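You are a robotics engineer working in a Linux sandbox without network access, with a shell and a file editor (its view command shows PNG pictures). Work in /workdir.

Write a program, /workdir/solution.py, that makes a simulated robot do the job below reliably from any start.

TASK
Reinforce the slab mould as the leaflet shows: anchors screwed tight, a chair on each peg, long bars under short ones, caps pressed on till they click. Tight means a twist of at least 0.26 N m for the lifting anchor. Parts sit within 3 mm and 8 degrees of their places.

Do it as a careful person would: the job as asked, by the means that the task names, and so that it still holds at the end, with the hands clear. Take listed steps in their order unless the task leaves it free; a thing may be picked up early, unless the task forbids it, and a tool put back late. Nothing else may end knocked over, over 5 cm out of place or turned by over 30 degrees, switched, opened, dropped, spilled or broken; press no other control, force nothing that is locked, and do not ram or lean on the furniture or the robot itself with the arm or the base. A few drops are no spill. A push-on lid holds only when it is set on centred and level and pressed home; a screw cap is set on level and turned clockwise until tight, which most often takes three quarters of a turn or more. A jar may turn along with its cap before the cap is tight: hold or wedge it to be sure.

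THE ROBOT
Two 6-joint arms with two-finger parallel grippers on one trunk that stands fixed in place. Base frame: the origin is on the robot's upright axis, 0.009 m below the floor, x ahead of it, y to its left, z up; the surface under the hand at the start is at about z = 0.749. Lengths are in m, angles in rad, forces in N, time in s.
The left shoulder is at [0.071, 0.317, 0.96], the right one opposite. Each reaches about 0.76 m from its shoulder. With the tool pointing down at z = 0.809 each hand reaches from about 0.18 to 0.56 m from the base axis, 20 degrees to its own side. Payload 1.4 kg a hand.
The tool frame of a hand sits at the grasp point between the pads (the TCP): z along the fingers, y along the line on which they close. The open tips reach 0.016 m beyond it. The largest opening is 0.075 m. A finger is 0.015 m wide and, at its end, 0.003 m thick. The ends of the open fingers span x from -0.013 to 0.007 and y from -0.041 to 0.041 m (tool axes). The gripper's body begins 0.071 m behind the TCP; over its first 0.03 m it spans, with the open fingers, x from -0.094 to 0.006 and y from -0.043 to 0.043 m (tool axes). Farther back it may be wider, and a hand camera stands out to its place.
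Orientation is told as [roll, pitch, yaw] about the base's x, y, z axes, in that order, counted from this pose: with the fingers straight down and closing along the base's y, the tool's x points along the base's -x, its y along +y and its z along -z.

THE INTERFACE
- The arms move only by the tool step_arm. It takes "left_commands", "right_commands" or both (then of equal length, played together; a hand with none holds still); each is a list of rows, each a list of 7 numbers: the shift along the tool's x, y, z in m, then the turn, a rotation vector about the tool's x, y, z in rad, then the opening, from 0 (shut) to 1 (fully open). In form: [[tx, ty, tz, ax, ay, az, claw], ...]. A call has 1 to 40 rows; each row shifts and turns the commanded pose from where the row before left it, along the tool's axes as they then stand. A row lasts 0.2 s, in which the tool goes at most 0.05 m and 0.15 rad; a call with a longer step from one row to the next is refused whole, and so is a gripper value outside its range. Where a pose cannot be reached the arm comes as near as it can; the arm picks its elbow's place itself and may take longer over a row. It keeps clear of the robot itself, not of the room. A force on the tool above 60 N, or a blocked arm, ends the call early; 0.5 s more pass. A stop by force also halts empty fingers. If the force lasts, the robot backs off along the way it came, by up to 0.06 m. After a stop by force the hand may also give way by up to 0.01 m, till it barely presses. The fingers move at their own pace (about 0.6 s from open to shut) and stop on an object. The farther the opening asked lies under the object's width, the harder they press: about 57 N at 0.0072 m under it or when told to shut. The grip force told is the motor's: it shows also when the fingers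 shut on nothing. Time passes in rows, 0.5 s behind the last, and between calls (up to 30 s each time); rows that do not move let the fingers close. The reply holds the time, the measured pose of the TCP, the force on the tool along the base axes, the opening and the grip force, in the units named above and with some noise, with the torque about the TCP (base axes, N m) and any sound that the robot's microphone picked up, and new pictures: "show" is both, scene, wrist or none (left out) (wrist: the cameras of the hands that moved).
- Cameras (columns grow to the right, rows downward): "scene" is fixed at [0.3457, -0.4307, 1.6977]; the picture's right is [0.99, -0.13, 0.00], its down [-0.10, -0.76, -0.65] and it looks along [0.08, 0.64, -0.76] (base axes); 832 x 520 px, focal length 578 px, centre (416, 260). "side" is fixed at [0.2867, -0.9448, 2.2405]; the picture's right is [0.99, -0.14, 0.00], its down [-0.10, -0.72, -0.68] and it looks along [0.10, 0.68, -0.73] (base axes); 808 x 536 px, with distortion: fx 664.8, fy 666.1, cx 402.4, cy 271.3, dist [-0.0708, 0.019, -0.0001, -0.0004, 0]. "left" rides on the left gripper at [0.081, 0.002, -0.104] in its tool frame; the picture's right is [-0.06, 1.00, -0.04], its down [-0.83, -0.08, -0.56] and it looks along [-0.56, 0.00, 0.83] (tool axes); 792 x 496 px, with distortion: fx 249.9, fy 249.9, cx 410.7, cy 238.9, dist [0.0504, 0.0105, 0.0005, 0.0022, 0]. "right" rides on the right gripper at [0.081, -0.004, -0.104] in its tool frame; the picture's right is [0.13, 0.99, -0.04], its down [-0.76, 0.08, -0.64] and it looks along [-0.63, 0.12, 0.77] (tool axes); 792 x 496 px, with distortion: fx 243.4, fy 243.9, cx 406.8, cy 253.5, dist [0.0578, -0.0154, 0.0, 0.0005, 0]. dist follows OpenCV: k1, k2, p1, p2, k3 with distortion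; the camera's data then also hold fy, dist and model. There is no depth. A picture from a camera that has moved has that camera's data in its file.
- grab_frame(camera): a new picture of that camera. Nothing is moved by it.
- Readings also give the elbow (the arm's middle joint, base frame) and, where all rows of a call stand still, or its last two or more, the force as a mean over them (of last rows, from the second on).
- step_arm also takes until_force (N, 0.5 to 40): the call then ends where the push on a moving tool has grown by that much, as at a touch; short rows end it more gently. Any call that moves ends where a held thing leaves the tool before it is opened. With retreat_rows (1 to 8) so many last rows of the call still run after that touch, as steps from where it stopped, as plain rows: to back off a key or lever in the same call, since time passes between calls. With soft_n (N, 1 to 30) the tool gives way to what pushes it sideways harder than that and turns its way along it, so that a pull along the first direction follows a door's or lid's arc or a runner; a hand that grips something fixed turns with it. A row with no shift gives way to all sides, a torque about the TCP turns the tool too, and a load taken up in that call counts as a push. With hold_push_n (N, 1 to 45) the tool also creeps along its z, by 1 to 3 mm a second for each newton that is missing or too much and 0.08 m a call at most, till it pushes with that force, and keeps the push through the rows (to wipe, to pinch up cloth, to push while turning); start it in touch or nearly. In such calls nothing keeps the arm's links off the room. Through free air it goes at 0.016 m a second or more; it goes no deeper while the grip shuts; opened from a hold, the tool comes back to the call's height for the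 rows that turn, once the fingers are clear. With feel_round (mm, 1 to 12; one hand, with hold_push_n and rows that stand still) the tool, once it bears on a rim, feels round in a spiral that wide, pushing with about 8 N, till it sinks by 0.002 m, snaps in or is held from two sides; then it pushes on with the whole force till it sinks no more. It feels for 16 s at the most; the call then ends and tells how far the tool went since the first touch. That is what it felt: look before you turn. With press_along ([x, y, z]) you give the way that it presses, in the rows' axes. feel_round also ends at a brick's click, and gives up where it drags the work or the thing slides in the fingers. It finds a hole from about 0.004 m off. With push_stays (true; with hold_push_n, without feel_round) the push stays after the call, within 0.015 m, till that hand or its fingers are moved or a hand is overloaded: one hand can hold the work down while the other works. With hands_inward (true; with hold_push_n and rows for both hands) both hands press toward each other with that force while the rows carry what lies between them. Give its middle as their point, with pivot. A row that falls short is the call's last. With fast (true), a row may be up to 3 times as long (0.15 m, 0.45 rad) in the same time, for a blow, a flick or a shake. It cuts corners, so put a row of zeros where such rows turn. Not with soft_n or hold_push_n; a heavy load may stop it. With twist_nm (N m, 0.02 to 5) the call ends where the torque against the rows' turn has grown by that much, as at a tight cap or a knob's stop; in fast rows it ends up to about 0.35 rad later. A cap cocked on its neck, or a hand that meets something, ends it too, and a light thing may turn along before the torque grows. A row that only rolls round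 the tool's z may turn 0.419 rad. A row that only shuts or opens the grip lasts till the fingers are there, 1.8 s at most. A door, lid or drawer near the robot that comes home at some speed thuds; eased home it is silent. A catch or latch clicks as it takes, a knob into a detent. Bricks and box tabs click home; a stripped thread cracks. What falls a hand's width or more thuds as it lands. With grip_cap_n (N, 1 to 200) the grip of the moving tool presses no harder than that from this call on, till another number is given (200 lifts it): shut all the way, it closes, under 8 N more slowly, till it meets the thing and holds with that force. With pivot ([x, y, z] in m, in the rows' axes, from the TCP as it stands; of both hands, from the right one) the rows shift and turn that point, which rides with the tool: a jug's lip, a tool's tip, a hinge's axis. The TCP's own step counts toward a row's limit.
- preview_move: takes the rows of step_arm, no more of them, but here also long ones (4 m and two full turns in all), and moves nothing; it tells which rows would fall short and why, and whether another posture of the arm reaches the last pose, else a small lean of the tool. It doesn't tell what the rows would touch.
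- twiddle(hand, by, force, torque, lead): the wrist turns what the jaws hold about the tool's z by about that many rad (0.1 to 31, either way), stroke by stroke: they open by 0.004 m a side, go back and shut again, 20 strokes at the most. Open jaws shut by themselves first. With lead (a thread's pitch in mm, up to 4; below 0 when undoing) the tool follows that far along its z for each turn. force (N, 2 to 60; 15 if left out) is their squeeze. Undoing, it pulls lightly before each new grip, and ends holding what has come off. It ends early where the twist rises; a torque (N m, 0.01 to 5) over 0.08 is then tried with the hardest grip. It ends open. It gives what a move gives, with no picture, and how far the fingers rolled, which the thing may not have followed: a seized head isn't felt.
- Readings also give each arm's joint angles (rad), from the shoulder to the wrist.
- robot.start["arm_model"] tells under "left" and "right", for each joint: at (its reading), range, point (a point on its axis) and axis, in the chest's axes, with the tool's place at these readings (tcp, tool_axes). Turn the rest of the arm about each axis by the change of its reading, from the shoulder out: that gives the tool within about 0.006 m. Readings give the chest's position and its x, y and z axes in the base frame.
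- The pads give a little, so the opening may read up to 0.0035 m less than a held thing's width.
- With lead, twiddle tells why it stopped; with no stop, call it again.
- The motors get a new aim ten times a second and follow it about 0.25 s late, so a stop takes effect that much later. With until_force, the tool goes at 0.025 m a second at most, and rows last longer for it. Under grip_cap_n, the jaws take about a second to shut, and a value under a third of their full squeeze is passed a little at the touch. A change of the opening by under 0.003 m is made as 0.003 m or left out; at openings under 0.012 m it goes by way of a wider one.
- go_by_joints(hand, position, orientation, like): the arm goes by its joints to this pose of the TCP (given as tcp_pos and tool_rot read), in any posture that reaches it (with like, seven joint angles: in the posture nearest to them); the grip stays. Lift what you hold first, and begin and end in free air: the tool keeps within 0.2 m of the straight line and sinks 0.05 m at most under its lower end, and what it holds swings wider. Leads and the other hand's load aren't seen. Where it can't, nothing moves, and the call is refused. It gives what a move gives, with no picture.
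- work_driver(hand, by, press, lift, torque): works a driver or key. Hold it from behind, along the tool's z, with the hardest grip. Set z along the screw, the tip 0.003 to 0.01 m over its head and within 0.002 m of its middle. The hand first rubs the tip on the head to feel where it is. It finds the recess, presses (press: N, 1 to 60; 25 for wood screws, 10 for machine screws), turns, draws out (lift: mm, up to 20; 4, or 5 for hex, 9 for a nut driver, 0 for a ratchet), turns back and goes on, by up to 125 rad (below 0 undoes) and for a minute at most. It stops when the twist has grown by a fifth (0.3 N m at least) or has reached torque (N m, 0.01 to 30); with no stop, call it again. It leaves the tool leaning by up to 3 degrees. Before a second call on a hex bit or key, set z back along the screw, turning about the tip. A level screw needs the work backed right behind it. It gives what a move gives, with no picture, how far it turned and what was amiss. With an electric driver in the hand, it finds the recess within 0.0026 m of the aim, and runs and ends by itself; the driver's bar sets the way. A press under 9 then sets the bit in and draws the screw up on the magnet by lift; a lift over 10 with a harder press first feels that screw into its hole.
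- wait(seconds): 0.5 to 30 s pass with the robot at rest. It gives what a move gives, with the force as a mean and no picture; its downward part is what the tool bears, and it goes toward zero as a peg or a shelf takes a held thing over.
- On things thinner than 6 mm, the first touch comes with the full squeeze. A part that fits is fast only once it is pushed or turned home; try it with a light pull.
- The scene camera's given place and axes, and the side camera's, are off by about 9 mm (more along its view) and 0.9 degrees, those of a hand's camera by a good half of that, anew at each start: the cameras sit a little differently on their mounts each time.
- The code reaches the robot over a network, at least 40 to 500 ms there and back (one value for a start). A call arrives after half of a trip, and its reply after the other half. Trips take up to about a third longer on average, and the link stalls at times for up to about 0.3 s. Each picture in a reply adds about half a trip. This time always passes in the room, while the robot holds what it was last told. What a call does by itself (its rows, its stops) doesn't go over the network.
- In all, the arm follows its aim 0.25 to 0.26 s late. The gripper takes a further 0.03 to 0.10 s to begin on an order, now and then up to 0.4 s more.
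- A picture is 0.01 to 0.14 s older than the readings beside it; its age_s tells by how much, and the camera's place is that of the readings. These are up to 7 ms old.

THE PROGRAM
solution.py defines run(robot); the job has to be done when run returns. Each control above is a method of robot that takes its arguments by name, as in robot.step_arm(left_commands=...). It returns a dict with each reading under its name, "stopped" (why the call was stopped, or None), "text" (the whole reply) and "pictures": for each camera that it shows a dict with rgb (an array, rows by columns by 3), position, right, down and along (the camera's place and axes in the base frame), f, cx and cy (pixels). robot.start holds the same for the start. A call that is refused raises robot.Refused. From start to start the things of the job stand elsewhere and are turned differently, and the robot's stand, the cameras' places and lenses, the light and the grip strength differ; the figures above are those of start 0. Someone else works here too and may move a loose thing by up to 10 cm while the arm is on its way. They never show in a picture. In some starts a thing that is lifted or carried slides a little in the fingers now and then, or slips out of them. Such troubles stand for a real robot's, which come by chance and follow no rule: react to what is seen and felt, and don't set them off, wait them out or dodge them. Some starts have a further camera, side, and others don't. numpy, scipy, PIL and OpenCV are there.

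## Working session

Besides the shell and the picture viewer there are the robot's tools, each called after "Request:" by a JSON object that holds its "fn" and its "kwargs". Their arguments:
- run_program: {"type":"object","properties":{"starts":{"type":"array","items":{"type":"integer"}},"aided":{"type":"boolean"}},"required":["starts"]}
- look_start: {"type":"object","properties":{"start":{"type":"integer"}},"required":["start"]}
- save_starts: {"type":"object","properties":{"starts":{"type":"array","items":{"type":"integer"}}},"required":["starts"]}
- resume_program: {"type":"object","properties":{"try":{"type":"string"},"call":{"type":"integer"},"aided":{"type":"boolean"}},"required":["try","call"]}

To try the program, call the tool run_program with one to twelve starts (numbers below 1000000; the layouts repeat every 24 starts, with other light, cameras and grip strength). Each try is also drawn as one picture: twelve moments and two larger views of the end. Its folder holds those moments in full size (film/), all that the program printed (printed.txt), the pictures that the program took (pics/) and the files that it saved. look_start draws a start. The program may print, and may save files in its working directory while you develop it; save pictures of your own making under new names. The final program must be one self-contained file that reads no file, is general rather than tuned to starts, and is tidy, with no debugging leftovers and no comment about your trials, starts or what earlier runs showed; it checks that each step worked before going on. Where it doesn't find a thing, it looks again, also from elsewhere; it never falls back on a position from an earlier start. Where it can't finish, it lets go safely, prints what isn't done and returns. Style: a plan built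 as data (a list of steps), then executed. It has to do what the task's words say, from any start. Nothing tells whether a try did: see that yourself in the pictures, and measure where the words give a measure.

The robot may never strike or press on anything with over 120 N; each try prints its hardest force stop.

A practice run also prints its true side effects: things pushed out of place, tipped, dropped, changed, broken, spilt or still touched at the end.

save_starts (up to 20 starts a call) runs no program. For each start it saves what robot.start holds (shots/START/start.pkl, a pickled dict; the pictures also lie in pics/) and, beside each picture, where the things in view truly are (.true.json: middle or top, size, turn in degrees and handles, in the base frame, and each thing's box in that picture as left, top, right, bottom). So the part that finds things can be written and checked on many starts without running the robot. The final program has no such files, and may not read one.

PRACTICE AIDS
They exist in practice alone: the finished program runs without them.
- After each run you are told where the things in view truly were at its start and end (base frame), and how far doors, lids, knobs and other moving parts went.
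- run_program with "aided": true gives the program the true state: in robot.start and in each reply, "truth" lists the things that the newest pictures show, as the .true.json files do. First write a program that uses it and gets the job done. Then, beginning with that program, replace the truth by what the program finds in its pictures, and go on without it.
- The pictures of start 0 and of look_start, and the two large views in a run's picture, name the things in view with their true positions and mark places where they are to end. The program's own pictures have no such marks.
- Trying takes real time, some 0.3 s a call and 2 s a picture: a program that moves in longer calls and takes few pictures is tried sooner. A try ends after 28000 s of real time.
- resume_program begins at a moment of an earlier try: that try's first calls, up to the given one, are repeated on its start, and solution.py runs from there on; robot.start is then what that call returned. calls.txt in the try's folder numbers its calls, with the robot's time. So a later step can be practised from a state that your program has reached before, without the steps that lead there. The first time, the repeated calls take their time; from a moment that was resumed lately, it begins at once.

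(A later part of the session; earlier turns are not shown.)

```bash
cd /workdir; cat src/s2_arms.py src/s5_things.py; cat src/z_debug.py
```

```text
# ---------------------------------------------------------------------------- arms

SHOULDERS = {"left": shift(0.06, 0.3, 0.96), "right": shift(0.06, -0.3, 0.96)}
SHOULDER_OUT, UPPER_ARM, FOREARM, WRIST_LINK = 0.02, 0.264, 0.25224, 0.074
STRAIGHT = 0.24017
WRIST_TO_TCP = np.array([0.044, 0.0, 0.1664])
WRIST_TO_WEIGHT = 0.066
JOINT_LOW = np.array([-2.0, -1.536, 0.29, -1.536, -1.536, -2.059])
JOINT_HIGH = np.array([2.0, 2.059, 3.054, 1.536, 1.536, 2.059])
STIFFNESS = np.array([80.0, 80.0, 80.0, 10.0, 10.0, 10.0])
BACKLASH = np.array([2.5, 0.7, 0.3, 0.3, 1.0, 0.9]) * 1e-3
FRICTION = np.array([4.5, 12.5, 7.5, 7.5, 5.0, 5.5]) * 1e-3
BIAS_LIMIT = np.array([10, 25, 20, 40, 35, 25]) * 1e-3
SAG = np.array([0.0, 0.017, 0.02, 0.085, 0.135, 0.0])
GREATEST_SKEW, SKEW_DAMPING = 0.145, 0.008
FULL_GAP = 0.075


def forward(joints):
    """Tool poses in the shoulder's frame."""
    q = np.moveaxis(np.asarray(joints, float), -1, 0)
    return (turn(2, q[0]) @ shift(SHOULDER_OUT) @ turn(1, q[1]) @ shift(z=UPPER_ARM)
            @ turn(1, q[2] - STRAIGHT) @ shift(z=FOREARM) @ turn(1, q[3] + STRAIGHT - PI / 2) @ shift(WRIST_LINK)
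            @ turn(2, q[4]) @ turn(0, q[5]) @ turn(1, PI / 2) @ shift(*WRIST_TO_TCP))


def polar(poses):
    """Tool poses in the shoulder's frame as swing, slope of the arm, cosine of its bend, pitch, sway and roll."""
    axes = poses[..., :3, :3]
    wrist = poses[..., :3, 3] - axes @ WRIST_TO_TCP
    swing = heading(wrist)
    m = turn(2, -swing)[..., :3, :3] @ axes @ turn(1, -PI / 2)[:3, :3]
    pitch = np.arctan2(-m[..., 2, 0], m[..., 0, 0])
    out = norm(wrist[..., :2], axis=-1) - SHOULDER_OUT - WRIST_LINK * np.cos(pitch)
    up = wrist[..., 2] + WRIST_LINK * np.sin(pitch)
    cosine = (out ** 2 + up ** 2 - UPPER_ARM ** 2 - FOREARM ** 2) / (2 * UPPER_ARM * FOREARM)
    return np.stack([swing, np.arctan2(out, up), cosine, pitch, np.arcsin(np.clip(m[..., 1, 0], -1, 1)),
                     np.arctan2(-m[..., 1, 2], m[..., 1, 1])], -1)


def unfolded(places, bend):
    """Joint angles from polar coordinates and the bend of the elbow."""
    swing, slope, _, pitch, sway, roll = np.moveaxis(places, -1, 0)
    lift = slope - np.arctan2(FOREARM * np.sin(bend), UPPER_ARM + FOREARM * np.cos(bend))
    return np.stack([swing, lift, STRAIGHT + bend, pitch - lift - STRAIGHT - bend + PI / 2, sway, roll], -1)


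def inverse(poses):
    """Joint angles for tool poses in the shoulder's frame; NaN where out of reach."""
    places = polar(poses)
    return unfolded(places, np.arccos(np.where(np.abs(places[..., 2]) <= 1, places[..., 2], np.nan)))


def levers(joints):
    """The levers on which the hand's weight bends the second to the fifth joint."""
    _, lift, elbow, wrist, sway, _ = np.moveaxis(joints, -1, 0)
    pitch = lift + elbow + wrist - PI / 2
    hand = (WRIST_LINK + WRIST_TO_WEIGHT * np.cos(sway)) * np.cos(pitch)
    fore = hand + FOREARM * np.sin(lift + elbow - STRAIGHT)
    return np.stack([0 * lift, fore + UPPER_ARM * np.sin(lift), fore, hand,
                     -WRIST_TO_WEIGHT * np.sin(sway) * np.sin(pitch), 0 * lift], -1)


def joint_room(joints):
    """How far the joints stay from their limits; negative where they can't be taken."""
    room = np.minimum(joints - JOINT_LOW, JOINT_HIGH - joints).min(-1)
    return np.nan_to_num(room, nan=-1.0)


def jacobian(joints, point):
    """How a frame that rides with the tool moves with each joint."""
    poses = forward(joints + np.eye(7, 6) * 1e-5) @ point
    return difference(poses[6], poses[:6]).T * 1e5


def camera_pose(picture):
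    axes = np.stack([picture[key] for key in ("right", "down", "along")], 1)
    return frame(picture["position"], Rotation.from_matrix(axes).as_matrix())


class Arm:
    """One arm: its readings, its commanded pose and its calibration."""

    def __init__(self, name, reply):
        self.name = name
        self.base, self.drift = SHOULDERS[name], np.eye(4)
        self.offsets, self.skew, self.sag = np.zeros(6), np.eye(4), SAG
        self.links = self.bracket = None
        self.read(reply)
        self.command = self.motors
        self.opening = self.gap
        self.bias = np.zeros(6)
        self.balance = np.ones(3, np.float32)
        self.held = self.hold = self.lens = None
        self.mount = self.bracket = inv(self.base @ forward(self.motors)) @ camera_pose(reply["pictures"][name])

    def read(self, reply):
        position, orientation, self.force, self.torque, self.gap = (
            np.array(reply[f"{self.name}_{key}"], float)[()]
            for key in ("tcp_pos", "tool_rot", "wrist_force", "wrist_torque", "finger_gap"))
        axes = Rotation.from_euler("xyz", orientation).as_matrix() * [-1, 1, -1]
        if self.bracket is not None and self.name in (reply.get("pictures") or ()):
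            axes = (camera_pose(reply["pictures"][self.name]) @ inv(self.bracket))[:3, :3]
        self.angles = list(reply[f"{self.name}_joint angles"])
        self.motors = self.joints_as_read(frame(position, axes))
        last = self.motors if self.links is None else self.links
        self.links = np.clip(last, self.motors - BACKLASH, self.motors + BACKLASH)

    def joints_as_read(self, pose):
        """The pose is read more finely than the angles, but says little of a straight arm."""
        joints = inverse(inv(SHOULDERS[self.name]) @ pose)
        if joints[2] > 0.33:
            return joints
        swing, lift, _, elbow, pitch = self.angles[:5]
        return np.r_[joints[0], lift, elbow, pitch, joints[4:]]

    @property
    def tool(self):
        return self.pose_at(self.links)

    def bent(self, joints):
        """The true joint angles at some readings.

        They differ by offsets, by sag, and by a skew of the whole arm, which a nearly straight elbow follows in part.
        """
        joints = joints + self.offsets + self.sag * levers(joints + self.offsets)
        tools, bend = forward(joints), joints[..., 2] - STRAIGHT
        places = polar(tools)
        step = polar(self.skew @ tools) - places
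        step[..., 2] *= -np.sin(bend) / (np.sin(bend) ** 2 + SKEW_DAMPING)
        step /= np.maximum(np.abs(step).max(-1, keepdims=True) / GREATEST_SKEW, 1)
        return unfolded(places + step, bend + step[..., 2])

    def pose_at(self, joints):
        return self.drift @ self.base @ forward(self.bent(joints))

    def joints_for(self, poses, rounds=7):
        """The readings at which the tool is truly at some poses."""
        wanted = inverse(inv(self.drift @ self.base) @ poses)
        joints, fair = wanted - self.offsets, joint_room(wanted) > -0.25
        for _ in range(rounds):
            joints[fair] += wanted[fair] - self.bent(joints[fair])
            joints[..., 2] = np.maximum(joints[..., 2], JOINT_LOW[2])
        return joints

    def rows_along(self, path, pace):
        """Rows that take the commanded pose through a list of joint angles."""
        rows, claw = [], float(np.clip(self.opening / FULL_GAP, 0, 1))
        for joints in path:
            probe = forward(np.linspace(self.command, joints, 9))
            steps = np.array([difference(a, b) for a, b in zip(probe, probe[1:])]) * 8
            count = max(norm(steps[:, :3], axis=1).max() / 0.042, norm(steps[:, 3:], axis=1).max() / 0.135)
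            poses = forward(np.linspace(self.command, joints, int(count / pace) + 2))
            rows += [[*difference(np.eye(4), step).tolist(), claw] for step in inv(poses[:-1]) @ poses[1:]]
            self.command = np.array(joints, float)
        return rows


class Rig:
    """The link to the robot."""

    def __init__(self, robot):
        self.robot = robot
        self.arms = [Arm(name, robot.start) for name in SHOULDERS]
        self.clicked = False

    @property
    def carrier(self):
        return next((arm for arm in self.arms if arm.held), None)

    def read(self, reply):
        self.clicked |= any(line.startswith("heard") and "snap" in line for line in reply["text"].splitlines())
        for arm in self.arms:
            arm.read(reply)

    def play(self, paths, pace=1.0, rest=0, look=False, **options):
        """Play a joint path for each arm given. Returns why it stopped early, and the views."""
        rows = {arm: arm.rows_along(path, pace) for arm, path in paths.items()}
        count = max(map(len, rows.values())) + rest + 2 * look
        for own in rows.values():
            own += [[0.0] * 6 + own[-1][6:]] * (count - len(own))
        for first in range(0, count, 40):
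            commands = {f"{arm.name}_commands": own[first:first + 40] for arm, own in rows.items()}
            show = "wrist" if look and first + 40 >= count else "none"
            try:
                reply = self.robot.step_arm(**commands, show=show, **options)
                self.read(reply)
            except self.robot.Refused as refusal:
                reply = {"stopped": f"refused, {refusal}"}
            if reply["stopped"] or "commanded pose" in reply["text"] or "out of reach" in reply["text"]:
                for arm in self.arms:
                    self.command(arm, arm.motors)
                return reply["stopped"] or "it fell short", []
        return None, [View(arm, reply["pictures"][arm.name]) for arm in paths if look]

    def command(self, arm, joints):
        """Give an arm its commanded pose anew, since the small errors of the rows add up."""
        arm.command, pose = joints, SHOULDERS[arm.name] @ forward(joints)
        orientation = Rotation.from_matrix(pose[:3, :3] * [-1, 1, -1]).as_euler("xyz")
        try:
            self.read(self.robot.go_by_joints(hand=arm.name, position=pose[:3, 3].tolist(),
                                              orientation=orientation.tolist(), like=arm.angles))
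        except self.robot.Refused:
            pass


# ---------------------------------------------------------------------------- things

def ring(radius, height, angles=np.arange(24) * PI / 12):
    return np.c_[radius * np.cos(angles), radius * np.sin(angles), np.full(len(angles), height)]


def lathe(*profile):
    """A convex round piece from pairs of radius and height."""
    return np.vstack([ring(*pair) for pair in profile])


def prong(*profile):
    """A quarter of a round piece, cut back by half a slot's width on both sides."""
    return np.vstack([np.vstack([ring(r, z, np.linspace(np.arcsin(slot / r), np.arccos(slot / r), 5)),
                                 [slot, slot, z]]) for r, slot, z in profile])


@dataclass(eq=False)
class Solid:
    """A box, or a cylinder about its z, that the hands have to keep clear of."""
    pose: np.ndarray
    half: np.ndarray
    round: bool = False

    def distance(self, points):
        x, y, z = np.moveaxis(np.abs(apply(inv(self.pose), points)), -1, 0)
        spans = (np.hypot(x, y), z) if self.round else (x, y, z)
        over = np.array([span - half for span, half in zip(spans, self.half[-len(spans):])])
        return np.sqrt((np.maximum(over, 0) ** 2).sum(0)) + np.minimum(over.max(0), 0)

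    def hides(self, points, eye):
        """Whether the box round this solid lies between an eye and each point."""
        start, end = apply(inv(self.pose), eye), apply(inv(self.pose), points)
        shares = np.array([(side * self.half - start) / (end - start + 1e-12) for side in (-1, 1)])
        return np.maximum(shares.min(0).max(-1), 0) < np.minimum(shares.max(0).min(-1), 1)

    @cached_property
    def corners(self):
        return apply(self.pose, (lathe((1, -1), (1, 1)) if self.round else grid(*[[-1, 1]] * 3)) * self.half)


def box(corners, pose=np.eye(4)):
    return Solid(pose @ shift(*corners.mean(0)), np.ptp(corners, axis=0) / 2)


def room_among(solids, points, radii, most):
    """For each set of balls about some points, how far it stays from all the solids."""
    room = np.full(len(points), most)
    low, high = (points - radii[:, None]).min(1) - most, (points + radii[:, None]).max(1) + most
    for solid in solids:
        near = ((solid.corners.max(0) > low) & (solid.corners.min(0) < high)).all(1)
        if near.any():
            room[near] = np.minimum(room[near], (solid.distance(points[near]) - radii).min(1))
    return room


@dataclass(eq=False)
class Kind:
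    """A sort of thing: convex pieces in nominal millimetres about its middle and its z axis, the change of
    colour at its outline, and the tilts at which it can rest."""
    name: str
    pieces: list
    edge: tuple
    shine: float = 0.0
    tilts: tuple = (0,)
    spins: int = 32

    @cached_property
    def half(self):
        return np.vstack(self.pieces).max(0)

    @cached_property
    def drums(self):
        """Radius, bottom and top of the cylinders round its pieces."""
        return np.unique(np.round([(norm(piece[:, :2], axis=1).max(), piece[:, 2].min(), piece[:, 2].max())
                                   for piece in self.pieces], 1), axis=0)

    @cached_property
    def twins(self):
        """The turns that leave it alike."""
        spun = turn(2, np.arange(self.spins) * 2 * PI / self.spins)
        return np.vstack([spun, spun @ turn(0, PI)]) if self in BARS else spun

    def contrast(self, rise):
        """How much a change of colour looks like the step from such a thing to its background."""
        return rise @ np.float32(self.edge) + self.shine * np.abs(rise @ np.float32([0.2, 0.4, 0.4]))


PEGS = grid([60, -60], [0, -110, 110], [0])
STUDS = grid([0], [-55, 55], [0])
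PEG_HEIGHT, STUD_HEIGHT, FLOOR_HEIGHT, WALL_HEIGHT = 8.2, 9.2, 21, 62.4
INNER, OUTER = np.array([120, 170]), np.array([138, 188])
WALLS = [grid(*span, [0, WALL_HEIGHT]) * [side, side, 1] for side in (-1, 1)
         for span in (([INNER[0], OUTER[0]], [-OUTER[1], OUTER[1]]), ([-OUTER[0], OUTER[0]], [INNER[1], OUTER[1]]))]
MOULD = Kind("mould", WALLS + [lathe((3.6, 0), (3.6, 5), (2.75, PEG_HEIGHT)) + peg for peg in PEGS]
             + [lathe((6, 0), (6, STUD_HEIGHT)) + stud for stud in STUDS], (0.3, 0.5, -1.2))
ANCHOR = Kind("anchor", [lathe((13, -28.2), (13, 18.3)), lathe((13, 18.3), (17.1, 22.3), (17.1, 28.2))],
              (1.0, 0, -1.0), shine=0.6, tilts=(PI / 2 - 0.081, 0, PI))
PRONGS = apply(turn(2, np.arange(4) * PI / 2), prong((15.7, 5.9, -3), (15.7, 5.9, 18.8), (15, 7.9, 23.4)))
CHAIR = Kind("chair", [lathe((20.5, -23.4), (20.5, -20.8)), lathe((15.7, -20.8), (15.7, -3)), *PRONGS],
             (1.2, 0, -0.8), tilts=(0, PI / 2 + 0.13, PI), spins=4)
CAP = Kind("cap", [lathe((19.6, -8), (19.6, 6), (18.4, 7.8))], (-1.0, 1.25, 0), tilts=(0, PI / 2))
LONG_BAR, SHORT_BAR = BARS = [
    Kind(name, [lathe((3, -half), (5, 2 - half), (5, half - 2), (3, half))], (1.2, 0, -1.1), 0.2, (PI / 2,) * 3)
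    for name, half in (("long bar", 155), ("short bar", 105))]
EDGE_BIAS = 0.25


@dataclass(eq=False)
class Thing:
    """A thing at its pose. Its size is the true length of a nominal millimetre."""
    kind: Kind
    pose: np.ndarray
    size: float
    match: float = 0.0
    seen: int = 0
    doubt: np.ndarray = None

    @property
    def middle(self):
        return self.pose[:3, 3]

    @property
    def axis(self):
        return self.pose[:3, 2]

    @property
    def pieces(self):
        return [apply(self.pose, piece * self.size) for piece in self.kind.pieces]

    @property
    def solid(self):
        return Solid(self.pose, self.kind.half * self.size, round=True)

    @cached_property
    def solids(self):
        return [Solid(self.pose @ shift(z=(low + high) / 2), np.array([radius, radius, (high - low) / 2]), True)
                for radius, low, high in self.kind.drums * self.size]

    @property
    def top(self):
        above = self.middle + np.outer(np.arange(0, 0.04, 0.0005), UP)
        return above[np.min([solid.distance(above) for solid in self.solids], 0) < 0.0002][-1]

    def move(self, pose):
        self.pose = pose
        self.__dict__.pop("solids", None)

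    def resting(self, spot, yaw, tilt):
        """This thing as it would rest on a spot."""
        turned = replace(self, pose=turn(2, yaw) @ turn(1, tilt))
        return replace(self, pose=shift(*spot - UP * np.vstack(turned.pieces)[:, 2].min()) @ turned.pose)

    def edges(self, view, mask, span, pivot):
        """How far the outline misses the edges in a view, which of them are clear, and how a step moves it."""
        points, normals = view.outline(self.pieces, mask)
        if len(points) == 0:
            return np.zeros((0, 11))
        pixels, depth = view.project(points), (points - view.eye) @ view.pose[:3, 2]
        reach = np.clip(span * view.focus / np.median(depth), 2, 30)
        offsets, places = across(pixels, normals, reach)
        colours = view.colour(places)
        usable = sample(mask, places, False)
        miss, rise = edge_offsets(colours, offsets, lambda rise: self.kind.contrast(rise) * usable)
        push = np.c_[normals * view.focus, -((pixels - view.centre) * normals).sum(1)] @ view.pose[:3, :3].T
        push, lever = push / depth[:, None], points - pivot
        clear = rise > 3 + 0.06 * colours.mean((1, 2))
        return np.c_[miss, clear, clear / (1 + (3 * miss / reach) ** 2) ** 2 / reach ** 2,
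                     push, np.cross(lever, push), (lever * push).sum(1), np.ones(len(miss))]

    def fitted(self, sights, spread, axes, spans, company=()):
        """This thing with its outline laid onto the edges in some pairs of view and mask.

        The spread tells how far place, turn and size may give, along the axes. The edges are sought
        within each of the spans in turn, and may all lie a little inside or outside of the outline.
        The company, triples of thing, view and mask, moves along with it.
        """
        basis = block_diag(axes, axes, np.eye(2))
        prior = basis @ np.diag(np.maximum([*spread, EDGE_BIAS], 1e-5) ** -2) @ basis.T
        group = [(self, *sight) for sight in sights] + list(company)
        step, thing = np.zeros(8), self
        for span in spans:
            motion, rows = thing.pose @ inv(self.pose), [np.zeros((0, 11))]
            for member, view, mask in group:
                moved = Thing(member.kind, motion @ member.pose, thing.size)
                rows.append(moved.edges(view, mask, span * MM, thing.middle))
            rows = np.vstack(rows)
            (miss, clear, weights), slope = rows[:, :3].T, rows[:, 3:]
            doubt = inv(slope.T @ (slope * weights[:, None]) + prior)
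            change = doubt @ (slope.T @ (weights * miss) - prior @ step)
            step = step + change
            match = (clear * np.exp(-((miss - slope @ change) / 1.3) ** 2)).sum() / max(len(rows), 25)
            thing = replace(self, pose=nudged(self.pose, step[:6]), size=self.size * (1 + step[6]),
                            match=match, seen=len(rows), doubt=np.sqrt(np.diag(doubt)))
        return thing




import pickle as _pk, time as _time, sys as _sys, types as _types, traceback as _tb, io as _io
_G = {'n': 0, 'notes': open('notes.txt', 'w'), 'tiles': 0}
def note(*a):
    f = lambda x: '[' + ' '.join('%.3g' % v if abs(v) < 1 and np.abs(x).max() < 1.5 else '%.1f' % v for v in np.round(np.ravel(x), 3)) + ']' if isinstance(x, np.ndarray) else '%.2f' % x if isinstance(x, float) else str(x)
    print(_G['n'], *map(f, a), file=_G['notes'], flush=True)
def show(view, thing, mask, S=200):
    import os; os.makedirs('tiles', exist_ok=True)
    pts = view.outline(thing.pieces, mask)[0]; uv = np.clip(view.project(np.vstack(thing.pieces) if thing.kind not in BARS or not len(pts) else pts), 0, [792, 496]); c = (uv.max(0) + uv.min(0)) / 2; k = S / ((uv.max(0) - uv.min(0)).max() * 1.3 + 16)
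    im = cv2.warpAffine(view.rgb, np.array([[k, 0, S / 2 - k * c[0]], [0, k, S / 2 - k * c[1]]]), (S, S), flags=cv2.INTER_CUBIC); im = (255 * (im / 255.) ** .7).astype(np.uint8)
    for u in view.project(pts)[::2]: cv2.circle(im, tuple(np.round(((u - c) * k + S / 2) * 16).astype(int).tolist()), 4, (0, 255, 255), -1, 8, 4)
    cv2.putText(im, '%d %.2f' % (_G['n'], thing.match), (2, 12), 0, .45, (255, 0, 0)); _G['tiles'] += 1
    cv2.imwrite('tiles/%04d_%03d.png' % (_G['n'], _G['tiles']), im[..., ::-1])
class _P(_pk.Pickler):
    def persistent_id(s, o):
        if isinstance(o, _Spy): return '_spy'
        if isinstance(o, Kind): return o.name.upper().replace(' ', '_')
        if isinstance(o, type) and globals().get(o.__name__) is o and o.__module__ == Rig.__module__: return o.__name__
class _U(_pk.Unpickler):
    def persistent_load(s, i): return _G.get('spy') if i == '_spy' else globals()[i]
class _Spy:
    def __init__(s, robot):
        s._r = robot; s.start = robot.start; s.Refused = robot.Refused; s.f = open('log.pkl', 'wb'); s.keep('start', {}, robot.start); _G['spy'] = s
    def keep(s, name, k, r):
        if isinstance(r, dict):
            for l in r['text'].splitlines():
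                if not l.startswith(('t:', 'left_', 'right_', 'chest', 'left joints', 'right joints')) and l.strip(): note('TEXT', name, l[:230])
            r = dict(r, pictures={c: dict(v, rgb=cv2.imencode('.jpg', v['rgb'], [cv2.IMWRITE_JPEG_QUALITY, 96, cv2.IMWRITE_JPEG_SAMPLING_FACTOR, cv2.IMWRITE_JPEG_SAMPLING_FACTOR_444])[1]) for c, v in (r.get('pictures') or {}).items()})
        else: note('REFUSED', name, r[:200])
        _pk.dump((name, k, r), s.f); s.f.flush()
    def __getattr__(s, name):
        def call(**k):
            _G['n'] += 1
            try: r = getattr(s._r, name)(**k)
            except s.Refused as e: s.keep(name, k, str(e)); raise
            s.keep(name, k, r); return r
        return call
_do, _prepare, _run = Worker.do, prepare, run
def _do2(self, step):
    note('STEP', len(self.bench.fixed), step, 'cpu', _time.process_time())
    for a in self.rig.arms: a.lens.__dict__.pop('features', None); a.lens.hand; a.lens.rgb = np.broadcast_to(np.uint8(0), (1, 1, 3))
    with open('state_%04d.pkl' % _G['n'], 'wb') as f: _P(f).dump(self)
    if len(self.bench.fixed) >= _G.get('until', 99): raise Trouble('debug end')
    return _do(self, step)
Worker.do = _do2
def prepare(rig, *a):
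    if 'resume' not in _G: return _prepare(rig, *a)
    w = _U(open(_G['resume'], 'rb')).load(); _G['n'] = int(_G['resume'][-8:-4]); rig.__dict__.update(w.rig.__dict__); w.rig = rig; rig.clicked = False; w.done = dict(zip(PLAN, w.bench.fixed))
    return w
def run(robot):
    spy = _Spy(robot)
    if 'resume' in _G: Rig.__init__ = lambda s, r: None
    try: _run(spy)
    except Exception: note('CRASH', [(f.name, f.lineno) for f in _tb.extract_tb(_sys.exc_info()[2])][2:], repr(_sys.exc_info()[1])); print('CRASH', repr(_sys.exc_info()[1])[:80])
```

```bash
cd /workdir; cat src/s1_geometry.py src/s6_finding.py
```

```text
"""Reinforce the slab mould: anchors, chairs, long bars, short bars, caps.

The hand cameras survey the bench and calibrate the arms. The job is then laid out as a list
of steps. Each step plans its grasps and regrasps, seats one part and checks the result.
Lengths are in metres, angles in radians, and poses are 4 x 4 matrices.
"""
import itertools
from dataclasses import dataclass, field, replace
from functools import cached_property

import cv2
import numpy as np
from numpy.linalg import inv, norm
from scipy.linalg import block_diag
from scipy.spatial.transform import Rotation

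PI = np.pi
MM = 0.001
UP = np.array([0.0, 0.0, 1.0])


class Trouble(Exception):
    """An action did not have the effect that it should have had."""


class Lost(Trouble):
    """A part is not where it was thought to be."""

    def __init__(self, part):
        super().__init__(f"the {part.kind.name} is not where it was")
        self.part = part


# A fit or a choice that is left with nothing to go by counts as a mishap too.
MISHAPS = (Trouble, ValueError, IndexError)


# ---------------------------------------------------------------------------- geometry

def turn(axis, angle):
    """Rotations about coordinate axis 0, 1 or 2."""
    out = np.tile(np.eye(4), np.shape(angle) + (1, 1))
    i, j = (axis + 1) % 3, (axis + 2) % 3
    out[..., i, i] = out[..., j, j] = np.cos(angle)
    out[..., j, i] = np.sin(angle)
    out[..., i, j] = -out[..., j, i]
    return out


def shift(x=0.0, y=0.0, z=0.0):
    """Translations."""
    offset = np.stack(np.broadcast_arrays(x, y, z), -1)
    out = np.tile(np.eye(4), offset.shape[:-1] + (1, 1))
    out[..., :3, 3] = offset
    return out


def frame(position, axes):
    out = shift(*position)
    out[:3, :3] = axes
    return out


def nudged(pose, step):
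    """The pose shifted by step[:3] and turned about its own origin by step[3:]."""
    spin = cv2.Rodrigues(np.array(step[3:], float))[0]
    return frame(pose[:3, 3] + step[:3], spin @ pose[:3, :3])


def difference(poses, targets):
    """The steps that nudge poses onto targets."""
    spins = Rotation.from_matrix(targets[..., :3, :3] @ np.swapaxes(poses[..., :3, :3], -1, -2))
    return np.concatenate([(targets - poses)[..., :3, 3], spins.as_rotvec()], -1)


def apply(pose, points):
    """Points moved by one pose, or a list of points moved by each of several poses."""
    if pose.ndim == 2:
        return np.asarray(points) @ pose[:3, :3].T + pose[:3, 3]
    return points @ np.swapaxes(pose[..., :3, :3], -1, -2) + pose[..., None, :3, 3]


def unit(vectors):
    return vectors / np.maximum(norm(vectors, axis=-1, keepdims=True), 1e-12)


def wrap(angle, period=2 * PI):
    return (angle + period / 2) % period - period / 2


def heading(vector):
    return np.arctan2(vector[..., 1], vector[..., 0])


def grid(*axes):
    """All combinations of the values given, one to a row."""
    return np.stack(np.meshgrid(*axes, indexing="ij"), -1).reshape(-1, len(axes))


def slopes(function, x):
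    """Jacobian of a function by forward differences."""
    beside = np.stack([function(x + step) for step in 1e-5 * np.eye(len(x))], -1)
    return (beside - function(x)[..., None]) / 1e-5


def fit_plane(points, tolerance, accept):
    """Point, normal and members of the best-filled plane whose normal is acceptable."""
    if len(points) < 12:
        return None
    a, b, c = points[np.random.default_rng(0).integers(len(points), size=(3, 600))]
    normals = unit(np.cross(b - a, c - a))
    members = np.abs(points @ normals.T - (a * normals).sum(1)) < tolerance
    members = members[:, np.argmax(members.sum(0) * accept(normals))]
    for _ in range(5):
        if members.sum() < 12:
            return None
        centre = points[members].mean(0)
        normal = np.linalg.svd(points[members] - centre, full_matrices=False)[2][2]
        members = np.abs((points - centre) @ normal) < tolerance
    return centre, normal * np.sign(normal[2]), members


# ---------------------------------------------------------------------------- finding things

LEAFLET_HALF = np.array([0.155, 0.215, 0.004])


def mosaic(sights, cells, feature, normal=UP):
    """Mean of a colour feature at some cells, favouring views from near and square on, and its weight."""
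    total, weight = 0.0, 1e-9
    for view, mask in sights:
        pixels, towards = view.project(cells), view.eye - cells
        share = sample(mask, pixels, False) * (0.3 * (towards @ normal) / (towards ** 2).sum(-1)) ** 2
        total, weight = total + feature(view.colour(pixels)) * share, weight + share
    return total / weight, weight


def plane_cells(pose, half, pitch):
    """Cells in a rectangle about the origin of a pose; rows run along its x."""
    xs, ys = (np.arange(-round(h / pitch), round(h / pitch) + 1) * pitch for h in half)
    return apply(pose, grid(xs, ys, [0.0])).reshape(len(xs), len(ys), 3)


def peak(image):
    return np.unravel_index(np.argmax(image), image.shape)


def find_mould(views, height):
    """The mould, found by its yellow floor and fitted by its walls, pegs and studs."""
    sights, pitch = [(view, view.clear) for view in views], 0.005
    cells = plane_cells(shift(0.5, 0, height + 0.04), (0.5, 0.9), pitch)
    yellow, weight = mosaic(sights, cells, lambda colour: tint(colour, 1, 2))
    yellow = blur(np.where(weight > 0.05, np.maximum(yellow, np.median(yellow[weight > 1])), 0), 4)
    yaws, scores = np.arange(-PI / 2, PI / 2, 0.04), []
    for yaw in yaws:
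        inside = np.abs(plane_cells(turn(2, -yaw), (0.22, 0.22), pitch)[..., :2]) < INNER * MM
        scores.append(cv2.filter2D(yellow, -1, inside.all(-1) / inside.all(-1).sum()))
    best = peak(np.array(scores))
    mould = Thing(MOULD, shift(*cells[best[1:]][:2], height + FLOOR_HEIGHT * MM) @ turn(2, yaws[best[0]]), MM)
    for finest in (15, 8, 2):
        mould = mould.fitted(sights, [0.03, 0.03, 0.02, 0, 0, 0.2, 0.05], np.eye(3), np.geomspace(30, finest, 11))
    return mould


def find_leaflet(views, points, ground):
    """The board that leans behind the mould, found by its print and its brightness."""
    x, y, z = apply(inv(ground), points).T
    raised = points[(x > 0.17) & (x < 0.6) & (np.abs(y) < 0.4) & (z > 0.02) & (z < 0.3)]
    plane = fit_plane(raised, 0.003, lambda normals: np.abs(np.abs(normals[:, 2]) - 0.5) < 0.25)
    if plane is None:
        raise Trouble("the leaflet's board was not found")
    centre, normal, _ = plane
    face = shift(*centre) @ turn(2, heading(-normal)) @ turn(1, -np.arccos(normal[2]))
    face = face @ shift(LEAFLET_HALF[0] - (centre[2] - ground[2, 3]) / face[2, 0])
    cells = plane_cells(face, (0.1, 0.45), 0.005)
    bright, _ = mosaic([(view, view.clear) for view in views], cells, lambda colour: colour[..., 0], normal)
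    window = np.ones(round(2 * LEAFLET_HALF[1] / 0.005) | 1)
    middle = cells[len(cells) // 2, np.argmax(np.convolve(np.quantile(bright, 0.7, axis=0), window, "same"))]
    return Solid(frame(middle - normal * LEAFLET_HALF[2], face[:3, :3]), LEAFLET_HALF)


def find_rack(sights, ground, size):
    """The two rails and the spine of the bars' rack, which stands in line with the mould."""
    cells = plane_cells(ground @ shift(0, 330 * size, 18 * size), (84 * size, 136 * size), 2 * size)
    colour, _ = mosaic(sights, cells, lambda colour: np.moveaxis(colour, -1, 0))
    off_rail = np.abs(np.abs(np.arange(-84, 85, 2)) - 65)
    step = np.abs(colour[:, off_rail < 7].mean(1) - colour[:, np.abs(off_rail - 15) < 4].mean(1)).sum(0)
    middle = 330 + 2 * (np.argmax(np.convolve(np.minimum(step, np.median(step)), np.ones(97), "valid")) - 20)
    return [box((grid(xs, [-half, half], [0, top]) + [0, middle, 0]) * size, ground)
            for xs, half, top in (([-75, -55], 102, 25), ([55, 75], 102, 25), ([-55, 55], 18, 7))]


class Bench:
    """What is known of the bench and of the things on it."""

    def __init__(self, views, points):
        self.mould = find_mould(views, np.median(points[np.abs(points[:, 2] - 0.75) < 0.05, 2]) - 0.005)
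        if self.mould.match < 0.3:
            raise Trouble("the mould was not found")
        self.size = self.mould.size
        self.ground = self.mould.pose @ shift(z=-FLOOR_HEIGHT * self.size)
        self.height = self.ground[2, 3]
        self.leaflet = find_leaflet(views, points, self.ground)
        self.stand = np.vstack([self.leaflet.corners, self.leaflet.corners * [1, 1, 0] + UP * self.height
                                - 0.15 * self.leaflet.pose[:3, 2] * [1, 1, 0]])
        self.walls = [box(wall * [1, 1, 1 + FLOOR_HEIGHT / WALL_HEIGHT] * self.size, self.ground) for wall in WALLS]
        self.bumps = [box(piece * self.size, self.mould.pose) for piece in MOULD.pieces[len(WALLS):]]
        self.tall = self.walls + [self.leaflet, box(TRUNK)]
        self.parts, self.fixed = [], []
        sights = [(view, self.unhidden(view)) for view in views]
        self.rack = find_rack(sights, self.ground, self.size)
        tints, weight = mosaic(sights, plane_cells(self.ground, (0.2, 0.55), 0.01),
                               lambda colour: np.array([tint(colour, 0, 1), tint(colour, 0, 2)]))
        self.tints = np.median(tints[:, weight > np.median(weight)], 1)

    @property
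    def loose(self):
        return [part for part in self.parts if part not in self.fixed]

    def solids(self, but=None):
        return [solid for part in self.parts if part is not but for solid in part.solids]

    def clearance(self, poses, balls, but=None, most=0.04):
        """How far some balls stay from everything, at each of several poses.

        Height over the bench top or the mould's floor counts threefold, since fingertips have to go near them.
        """
        points = apply(poses, balls[:, :3])
        height = ((points - self.dropped(points))[..., 2] - balls[:, 3]).min(1)
        solids = self.tall + self.rack + self.bumps + self.solids(but)
        return np.minimum(3 * height, room_among(solids, points, balls[:, 3], most))

    def hides(self, points, eyes):
        return np.any([solid.hides(points, eyes) for solid in self.tall], 0)

    def worth(self, lens, cameras, points):
        """How well a camera like that of the view lens sees each point from each of several poses."""
        eyes = cameras[:, None, :3, 3]
        seen = sample(1 - grow(lens.hand, 25), lens.project(points, cameras), False) * ~self.hides(points, eyes)
        towards = eyes - points
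        return seen * np.clip(unit(towards)[..., 2], 0, 0.85) * 0.2 / np.maximum(norm(towards, axis=-1), 0.17)

    def unhidden(self, view, thing=None, but=None):
        """Mask of a view without the known parts and whatever else hides a thing, or the bench top."""
        solids = self.solids(but)
        if thing is None:
            pieces = [self.stand] + [solid.corners for solid in solids + self.walls]
        else:
            corners = thing.solid.corners
            level = corners[:, 2].min()
            solids += [solid for solid in self.walls + [self.leaflet] if solid.hides(corners, view.eye).any()]
            pieces = [np.maximum(solid.corners, [-np.inf, -np.inf, level]) for solid in solids
                      if solid.corners[:, 2].max() > level + 0.002]
        return view.clear & (1 - grow(view.cover(pieces), 2))

    def sights(self, views, thing, count, but=None):
        """The views that show a thing best and from different sides, each with its mask."""
        points, ranked = apply(thing.pose, grid([0], [0], np.linspace(-1, 1, 9)) * thing.solid.half), []
        for view in views:
            seen = sample(view.clear, view.project(points), False) * ~self.hides(points, view.eye)
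            towards = view.eye - thing.middle
            ranked.append((seen.mean() * np.sqrt(abs(towards[2])) / norm(towards) ** 1.5, unit(towards), view))
        chosen = []
        for worth, side, view in sorted(ranked, key=lambda entry: -entry[0]):
            if worth > 0.6 and len(chosen) < count and all(norm(side - other) > 0.25 for other, _ in chosen):
                chosen.append((side, view))
        return [(view, self.unhidden(view, thing, but)) for _, view in chosen]

    def likeness(self, kind, colour):
        """How much a colour is that of a kind of part and not of the bench: red for caps, else grey."""
        if kind is CAP:
            return np.clip((tint(colour, 0, 1) - self.tints[0] - 0.05) / 0.15, 0, 1)
        return np.clip(1.3 * (0.8 - tint(colour, 0, 2) / self.tints[1]), 0, 1)

    def dropped(self, points):
        """Points let down onto the mould's floor or the bench top."""
        inside = (np.abs(apply(inv(self.ground), points)[..., :2]) < OUTER * self.size).all(-1)
        return points * [1, 1, 0] + UP * (self.height + inside[..., None] * FLOOR_HEIGHT * self.size)


def spots(image, cells, length, radius):
    """Places and directions in which a mosaic shows a stroke of some half length and radius, best first."""
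    pitch = norm(cells[1, 0] - cells[0, 0])
    yaws, scores = np.arange(0, PI, 0.004 / (length + 0.001)), []
    for yaw in yaws:
        x, y, _ = np.moveaxis(plane_cells(turn(2, -yaw), [length + 3 * radius] * 2, pitch), -1, 0)
        away = np.hypot(np.maximum(np.abs(x) - length, 0), y) / radius
        inside, around = away < 1, (away > 1.8) & (away < 2.8)
        scores.append(cv2.filter2D(image, -1, inside / inside.sum() - around / around.sum()))
    score, best = np.max(scores, 0), np.argmax(scores, 0)
    while score.max() > 0.12:
        spot, yaw = cells[peak(score)], yaws[best[peak(score)]] + heading(cells[1, 0] - cells[0, 0])
        yield score.max(), spot, yaw
        local = np.abs(apply(inv(shift(*spot) @ turn(2, yaw)), cells))
        score[np.hypot(np.maximum(local[..., 0] - length, 0), local[..., 1]) < 2 * radius] = 0


def freedom(thing, slide, swing):
    """Spread and axes for fitting a resting part. A bar may also lie higher, lower or aslant."""
    loose = thing.kind in BARS
    axes = turn(2, heading(thing.axis))[:3, :3]
    return np.array([slide, slide, slide / 2 * loose, 0, swing / 10 * loose, swing, 0]), axes


def ends_agree(bench, sights, bar):
    """Whether a bar shows just short of both of its ends, and not just beyond them."""
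    along = np.multiply.outer([1, -1], bar.kind.half[2] + np.multiply.outer([-1, 1], np.arange(8, 36, 2)))
    cells = apply(bar.pose, np.multiply.outer(along * bar.size, UP))
    likeness, weight = mosaic(sights, cells, lambda colour: bench.likeness(bar.kind, colour))
    inside, beyond = np.median(np.where(weight > 0.05, likeness, [[1], [0]]), -1).T
    return (inside - beyond).min() > 0.2


def recognise(bench, views, kind, tilt, spot, yaw):
    """The part of some kind and tilt that best fits what the views show at a spot."""
    if kind in BARS:
        starts = grid([0], [0, 8, 16], [0])
    elif tilt % PI == 0:
        starts = grid([0], [0], np.arange(3 if kind is CHAIR else 1) * PI / 6)
    elif kind is ANCHOR:
        starts = grid([-8, 0, 8], [0], [0, PI])
    else:
        starts = grid([0], [0], np.arange(10) * PI / 5)
    guesses = [Thing(kind, np.eye(4), bench.size).resting(spot + apply(turn(2, yaw), [x, 0, z]) * MM, yaw + angle, tilt)
               for x, z, angle in starts]
    sights = bench.sights(views, guesses[0], 6)
    best = max((guess.fitted(sights[:3], *freedom(guess, 0.01, 0.3), (9, 6, 4, 3)) for guess in guesses),
               key=lambda guess: guess.match)
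    best = best.fitted(sights, *freedom(best, 0.005, 0.15), (5, 3, 2, 2))
    lowest = np.vstack(best.pieces)
    best.move(shift(z=max((bench.dropped(lowest) - lowest)[:, 2].max(), 0) * (kind in BARS)) @ best.pose)
    return replace(best, match=0.0) if kind in BARS and sights and not ends_agree(bench, sights, best) else best


def find_parts(bench, views, wanted):
    """Add parts of the wanted kinds to the bench. Returns the kinds still missing, and doubtful finds.

    Small parts are sought at each of their tilts; bars low down, at the height of the chairs and on the walls.
    """
    wanted, doubtful = list(wanted), []
    plane = plane_cells(bench.mould.pose @ shift(0.08), (0.35, 0.6), 0.003)
    levels = [bench.dropped(plane), plane + 18 * bench.size * UP, plane + 52 * bench.size * UP]
    for attempt, kind in itertools.product(range(3), (CAP, LONG_BAR, SHORT_BAR, CHAIR, ANCHOR)):
        if kind not in wanted or attempt >= len(kind.tilts):
            continue
        cells = levels[attempt if kind in BARS else 0]
        image, weight = mosaic([(view, bench.unhidden(view)) for view in views], cells + 0.014 * UP,
                               lambda colour: bench.likeness(kind, colour))
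        radius = np.clip(kind.half[0], 6, 14)
        length = max(kind.half[2] - radius, 0) * abs(np.sin(kind.tilts[attempt]))
        found = spots(np.float32(image * np.minimum(weight / 0.1, 1)), cells, length * bench.size, radius * bench.size)
        found = [(score, recognise(bench, views, kind, kind.tilts[attempt], spot, yaw))
                 for score, spot, yaw in itertools.islice(found, min(len(wanted), 2 * wanted.count(kind)) + 6)]
        for score, part in sorted(found, key=lambda find: -find[0] / 2 - find[1].match):
            if part.match < 0.5 or part.match + score < 1.0 or part.seen < 120:
                doubtful.append(part)
            elif kind in wanted and all(other.solid.distance(part.middle) > 3 * MM for other in bench.parts):
                bench.parts.append(part)
                wanted.remove(kind)
    return wanted, sorted(doubtful, key=lambda part: -part.match)
```

```bash
cd /workdir; ls runs | tail -14; grep -vE "servo|TEXT|register|end " runs/037_start330/notes.txt | head -80 | cut -c1-170; cat dev/f.sh; cat dev/ed.py
```

```text
036_start322
036_start323
037_start324
037_start325
037_start326
037_start327
037_start328
037_start329
037_start330
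037_start331
037_start332
037_start333
037_start334
037_start335
53 search [] [('chair', 0.22), ('short bar', 0.2), ('chair', 0.18)]
53 STEP 0 anchor at 0, -55 mm cpu 94.20
53 LEG left inf True [0.534 -0.196 0.753] [0.498 0.071 0.785]
53 ODD 0.26 right [0.448 -0.153 0.753] [0.3 0.8 1.6 0.7 0.0 0.7] [0 0 0]
55 sight anchor 0.85 221 [0.6 1.0 -0.1 0.0 0.0 7.7]
61 take 25.60
62 hold 24.20 0.89 65 [-0.4 0.0 -0.3 0.0 -1.6 -0.7]
62 LEG right 4.76 False None [0.47 -0.158 0.753]
64 hold 24.20 0.98 66 [-0.1 -0.0 0.0 0.0 2.9 -0.2]
67 hold 24.20 0.98 66 [0.029 -0.009 0.02 0.003 -0.625 -0.064]
71 LEG right 3.69 False [0.47 -0.158 0.753] [0.393 -0.163 0.765]
74 sight anchor 0.66 212 [-1.8 1.5 -0.0 -0.0 -0.0 -0.0]
80 take 33.75
81 hold 31.90 0.83 97 [1.3 -0.0 -2.9 -1.6 8.0 -1.1]
83 hold 31.90 0.71 96 [0.029 -0.078 0.039 -0.757 -1.0 -0.507]
86 hold 31.90 0.70 99 [-1.7 -0.3 2.9 -14.1 2.1 -9.6]
90 LEG left 1.59 True [0.393 -0.163 0.765] [0.498 0.071 0.785]
94 sight anchor 0.74 162 [-2.5 -1.4 -0.0 -0.0 -0.0 0.0]
100 take 33.96
101 hold 32.10 0.90 211 [0.3 -0.2 0.7 -0.8 -12.1 0.4]
103 hold 32.10 0.97 210 [-0.2 0.1 0.4 2.1 -13.4 -1.1]
106 hold 32.10 0.91 210 [-0.1 -0.0 0.2 -1.3 -2.1 0.7]
110 seat [-1.3 0.277 0.972]
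111 stroke 33 3.31 [-0.09 0.01 0.1] [-7.9 3.6 -0.1] [0.291 -1.3 0.523] False
116 take 0.00
117 TROUBLE the anchor is not where it was 
117 LEG right 4.92 False [0.534 -0.196 0.753] [0.554 -0.245 0.753]
120 sight anchor 0.81 227 [-0.092 -0.063 0.004 -0 0 0.58]
128 take 25.60
129 hold 24.20 0.96 109 [-0.7 -0.0 -0.3 0.0 5.9 0.0]
131 hold 24.20 0.94 108 [-0.1 -0.0 0.1 0.1 2.0 0.4]
134 hold 24.20 0.81 89 [-0.017 0.042 0.046 0.264 -1.5 1.1]
138 LEG right 3.80 False [0.554 -0.245 0.753] [0.528 0.056 0.785]
141 sight anchor 0.74 194 [-4.4 4.6 -0.0 -0.0 -0.0 -27.2]
147 take 33.75
148 hold 31.90 0.83 100 [1.8 -0.0 -3.4 -1.3 6.2 -0.9]
150 hold 31.90 0.93 100 [0.062 -0.028 -0.053 -0.269 -0.572 -0.18]
153 hold 31.90 0.76 100 [-0.01 -0.011 0.047 -0.126 -0.365 -0.084]
157 LEG left 1.41 True [0.528 0.056 0.785] [0.498 0.071 0.785]
160 sight anchor 0.77 212 [-1.7 -1.5 -0.0 -0.0 -0.0 -0.0]
166 take 33.75
167 hold 31.90 0.95 201 [-1.8 -0.1 1.5 -4.7 -37.9 1.8]
169 hold 31.90 0.95 202 [-0.1 0.1 -0.0 0.4 2.2 -0.1]
172 hold 31.90 0.73 202 [-0.142 -0.004 0.045 0.05 -1.1 -0.011]
179 seat [-1.4 1.8 13.5]
186 seat [-1.6 1.1 13.7]
193 seat [-3.0 1.5 13.3]
200 seat [0.1 0.4 13.2]
207 seat [-1.7 -0.1 13.5]
214 seat [-0.9 0.9 13.7]
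221 seat [-0.1 -0.6 13.0]
228 seat [-1.5 1.4 13.5]
228 TROUBLE the anchor does not go into its seat 
228 LEG left 1.25 True None [0.498 0.071 0.785]
230 hold 31.90 0.93 201 [-0.1 -0.0 -0.1 -0.2 -7.4 0.1]
233 hold 31.90 0.71 201 [-0.08 0.029 0.085 -0.566 1.0 0.18]
240 seat [0.2 -1.4 12.7]
247 seat [0.6 -1.2 12.5]
254 seat [-0.9 -1.2 12.7]
261 seat [2.1 -0.9 12.2]
268 seat [0.4 -2.5 13.1]
275 seat [1.9 -0.5 12.8]
282 seat [2.3 -2.9 12.9]
289 seat [0.6 -0.5 12.8]
289 TROUBLE the anchor does not go into its seat 
289 LEG left 1.25 True None [0.498 0.071 0.785]
291 hold 31.90 0.94 200 [-0.1 -0.0 -0.1 0.4 -2.1 -0.1]
294 hold 31.90 0.68 200 [-0.0 -0.0 0.1 3.3 -2.0 -1.1]
301 seat [3.1 -1.8 14.0]
308 seat [3.4 -1.9 13.2]
315 seat [1.7 -1.5 13.0]
322 seat [4.7 -2.7 13.0]
329 seat [3.1 -3.3 13.6]
336 seat [4.1 -1.9 13.1]
343 seat [4.5 -3.8 13.3]
350 seat [3.5 -1.3 13.3]
350 TROUBLE the anchor does not go into its seat 
350 LEG left 1.24 True None [0.498 0.071 0.785]
352 hold 31.90 0.92 200 [-0.1 0.1 -0.1 -1.8 -7.9 0.6]
355 hold 31.90 0.71 200 [-0.1 0.0 0.1 -1.5 -2.4 0.5]
#!/bin/bash
# f.sh 242:AN 260:CH ...
export OMP_NUM_THREADS=1 OPENBLAS_NUM_THREADS=1; cd /workdir/dev
echo $@ | xargs -n1 -P2 bash -c 'ONLY=${0#*:} python3 fake.py ${0%:*} $V 2>&1' | tr -s ' ' | cut -c1-330
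def sub(f,a,b,c=1):
    import glob; f=glob.glob('/workdir/src/'+f+'*')[0]
    s=open(f).read(); assert a in s,(f,a); open(f,'w').write(s.replace(a,b,c))
def between(f,a,b,new):
    import glob; f=glob.glob('/workdir/src/'+f+'*')[0]
    s=open(f).read(); i=s.index(a); j=s.index(b,i+1) if b else len(s); open(f,'w').write(s[:i]+new+s[j:])
```

```bash
cd /workdir; ls shots/20 shots/20/pics; cat dev/t59.py; cat dev/st.py; grep -E "TROUBLE|SITS|drag|ODD|PUSH|ASIDE|leant|CRASH|STEP" runs/037_start332/notes.txt | cut -c1-200
```

```text
shots/20:
pics
start.pkl

shots/20/pics:
000_left.json
000_left.png
000_left.true.json
000_right.json
000_right.png
000_right.true.json
000_scene.json
000_scene.png
000_scene.true.json
000_side.json
000_side.png
000_side.true.json
from st import *
np.set_printoptions(precision=2)
for run,c in (('037_start330',919),('037_start332',399)):
    w=state(run,c); b=w.bench
    for empty in (0,1):
        if empty: b.parts=b.loose
        for p in [p for p in b.loose if p.kind is CHAIR]:
            print(run,empty,apply(inv(b.ground),p.middle)/b.size,[(t.arm.name[0],round(float(t.cost),1)) for t in w.planner.awkward_grasps(p)])
from rp import *
class _U(pickle.Unpickler):
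    def persistent_load(s,i): return None if i=='_spy' else getattr(sol,i)
def states(run): return sorted(int(f[-8:-4]) for f in glob.glob(f'/workdir/runs/{run}/state_*.pkl'))
def state(run,call): return _U(open(f'/workdir/runs/{run}/state_%04d.pkl'%call,'rb')).load()
def views_of(run,a=0,b=9999):
    """(call, worker at step start, worker at step end, view)"""
    S=states(run); w=nx=None
    for i,(n,k,r) in enumerate(log(run)):
        if i>b: return
        if w and isinstance(r,dict):
            w.rig.read(r)
            for arm in w.rig.arms:
                if i>=a and arm.name in r['pictures']: arm.drift=np.eye(4); yield i,w,nx,View(arm,dec(r)['pictures'][arm.name])
        if i in S and (S[-1]==i or S[S.index(i)+1]>=a): w=state(run,i); nx=state(run,S[S.index(i)+1]) if i!=S[-1] else None
51 STEP 0 anchor at 0, -55 mm cpu 87.18
169 SITS anchor [0.0 0.1 -1.2 2.3 -8.6 -0.0]
169 STEP 1 anchor at 0, 55 mm cpu 98.57
283 SITS anchor [-0.4 0.0 -1.1 3.4 -13.6 0.0]
283 STEP 2 chair at 60, 0 mm cpu 110.13
305 SITS chair [-1.2 0.3 -0.1 -0.0 -0.0 -4.7]
305 STEP 3 chair at 60, -110 mm cpu 111.15
330 SITS chair [-0.4 0.0 -0.2 0.0 -0.0 5.8]
330 STEP 4 chair at 60, 110 mm cpu 112.16
374 SITS chair [-1.0 0.0 -0.1 -0.0 -0.0 5.2]
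374 STEP 5 chair at -60, 0 mm cpu 115.55
399 SITS chair [-0.1 -1.1 -0.1 0.0 -0.0 8.6]
399 STEP 6 chair at -60, -110 mm cpu 116.55
399 PUSH 3.39 right [0.643 -0.02 0.77] [0.314 1.4 0.329 0.826 0.695 -1.2] [-0.023 -0.087 0]
417 drag [-23.0 -87.0 0.0] [-22.4 -99.4 -21.0]
460 PUSH 6.73 left [0.662 0.056 0.77] [-0.377 1.1 0.841 0.633 -0.364 1.4] [-0.023 -0.087 0]
484 drag [-23.0 -87.0 0.0] [-20.2 -48.6 -8.3]
535 PUSH 7.96 left [0.665 0.053 0.77] [-0.4 1.2 0.7 0.8 0.2 -1.6] [-0.006 -0.024 0]
560 drag [-6.4 -24.2 0.0] [-7.7 -4.9 -7.6]
570 PUSH 8.18 left [0.661 0.053 0.77] [-0.378 1.2 0.809 0.671 -0.372 1.4] [-0.023 -0.087 0]
598 drag [-23.0 -87.0 0.0] [-18.9 -45.3 -7.8]
610 PUSH 7.06 left [0.658 0.036 0.77] [-0.354 1.2 0.76 0.607 -0.548 1.1] [-0.023 -0.087 0]
637 drag [-23.0 -87.0 0.0] [-23.8 -78.0 -15.3]
648 PUSH 6.49 right [0.657 0.024 0.77] [0.3 1.5 0.3 0.4 0.7 0.9] [-0.006 -0.024 0]
672 drag [-6.4 -24.2 0.0] [-4.6 -32.4 -14.8]
682 PUSH 2.34 right [0.629 -0.069 0.77] [0.195 1.3 0.662 0.731 0.879 -1.2] [0.012 -0.089 0]
708 drag [12.1 -89.2 0.0] [-13.2 -101.7 -49.2]
722 ODD 0.94 right [0.648 -0.124 0.764] [0.2 1.3 0.7 0.8 0.0 1.7] [0 0 0]
785 SITS chair [-0.2 -0.9 -0.1 0.0 -0.0 5.1]
785 STEP 7 chair at -60, 110 mm cpu 532.03
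900 PUSH 13.91 right [0.651 0.018 0.764] [0.3 1.5 0.3 0.4 0.8 0.9] [0.003 -0.025 0]
927 drag [3.4 -24.8 0.0] [6.2 -20.5 -11.5]
995 PUSH 16.03 right [0.65 0.016 0.764] [0.3 1.5 0.3 0.4 0.8 0.9] [0.003 -0.025 0]
1020 drag [3.4 -24.8 0.0] [5.0 -15.6 -3.0]
```

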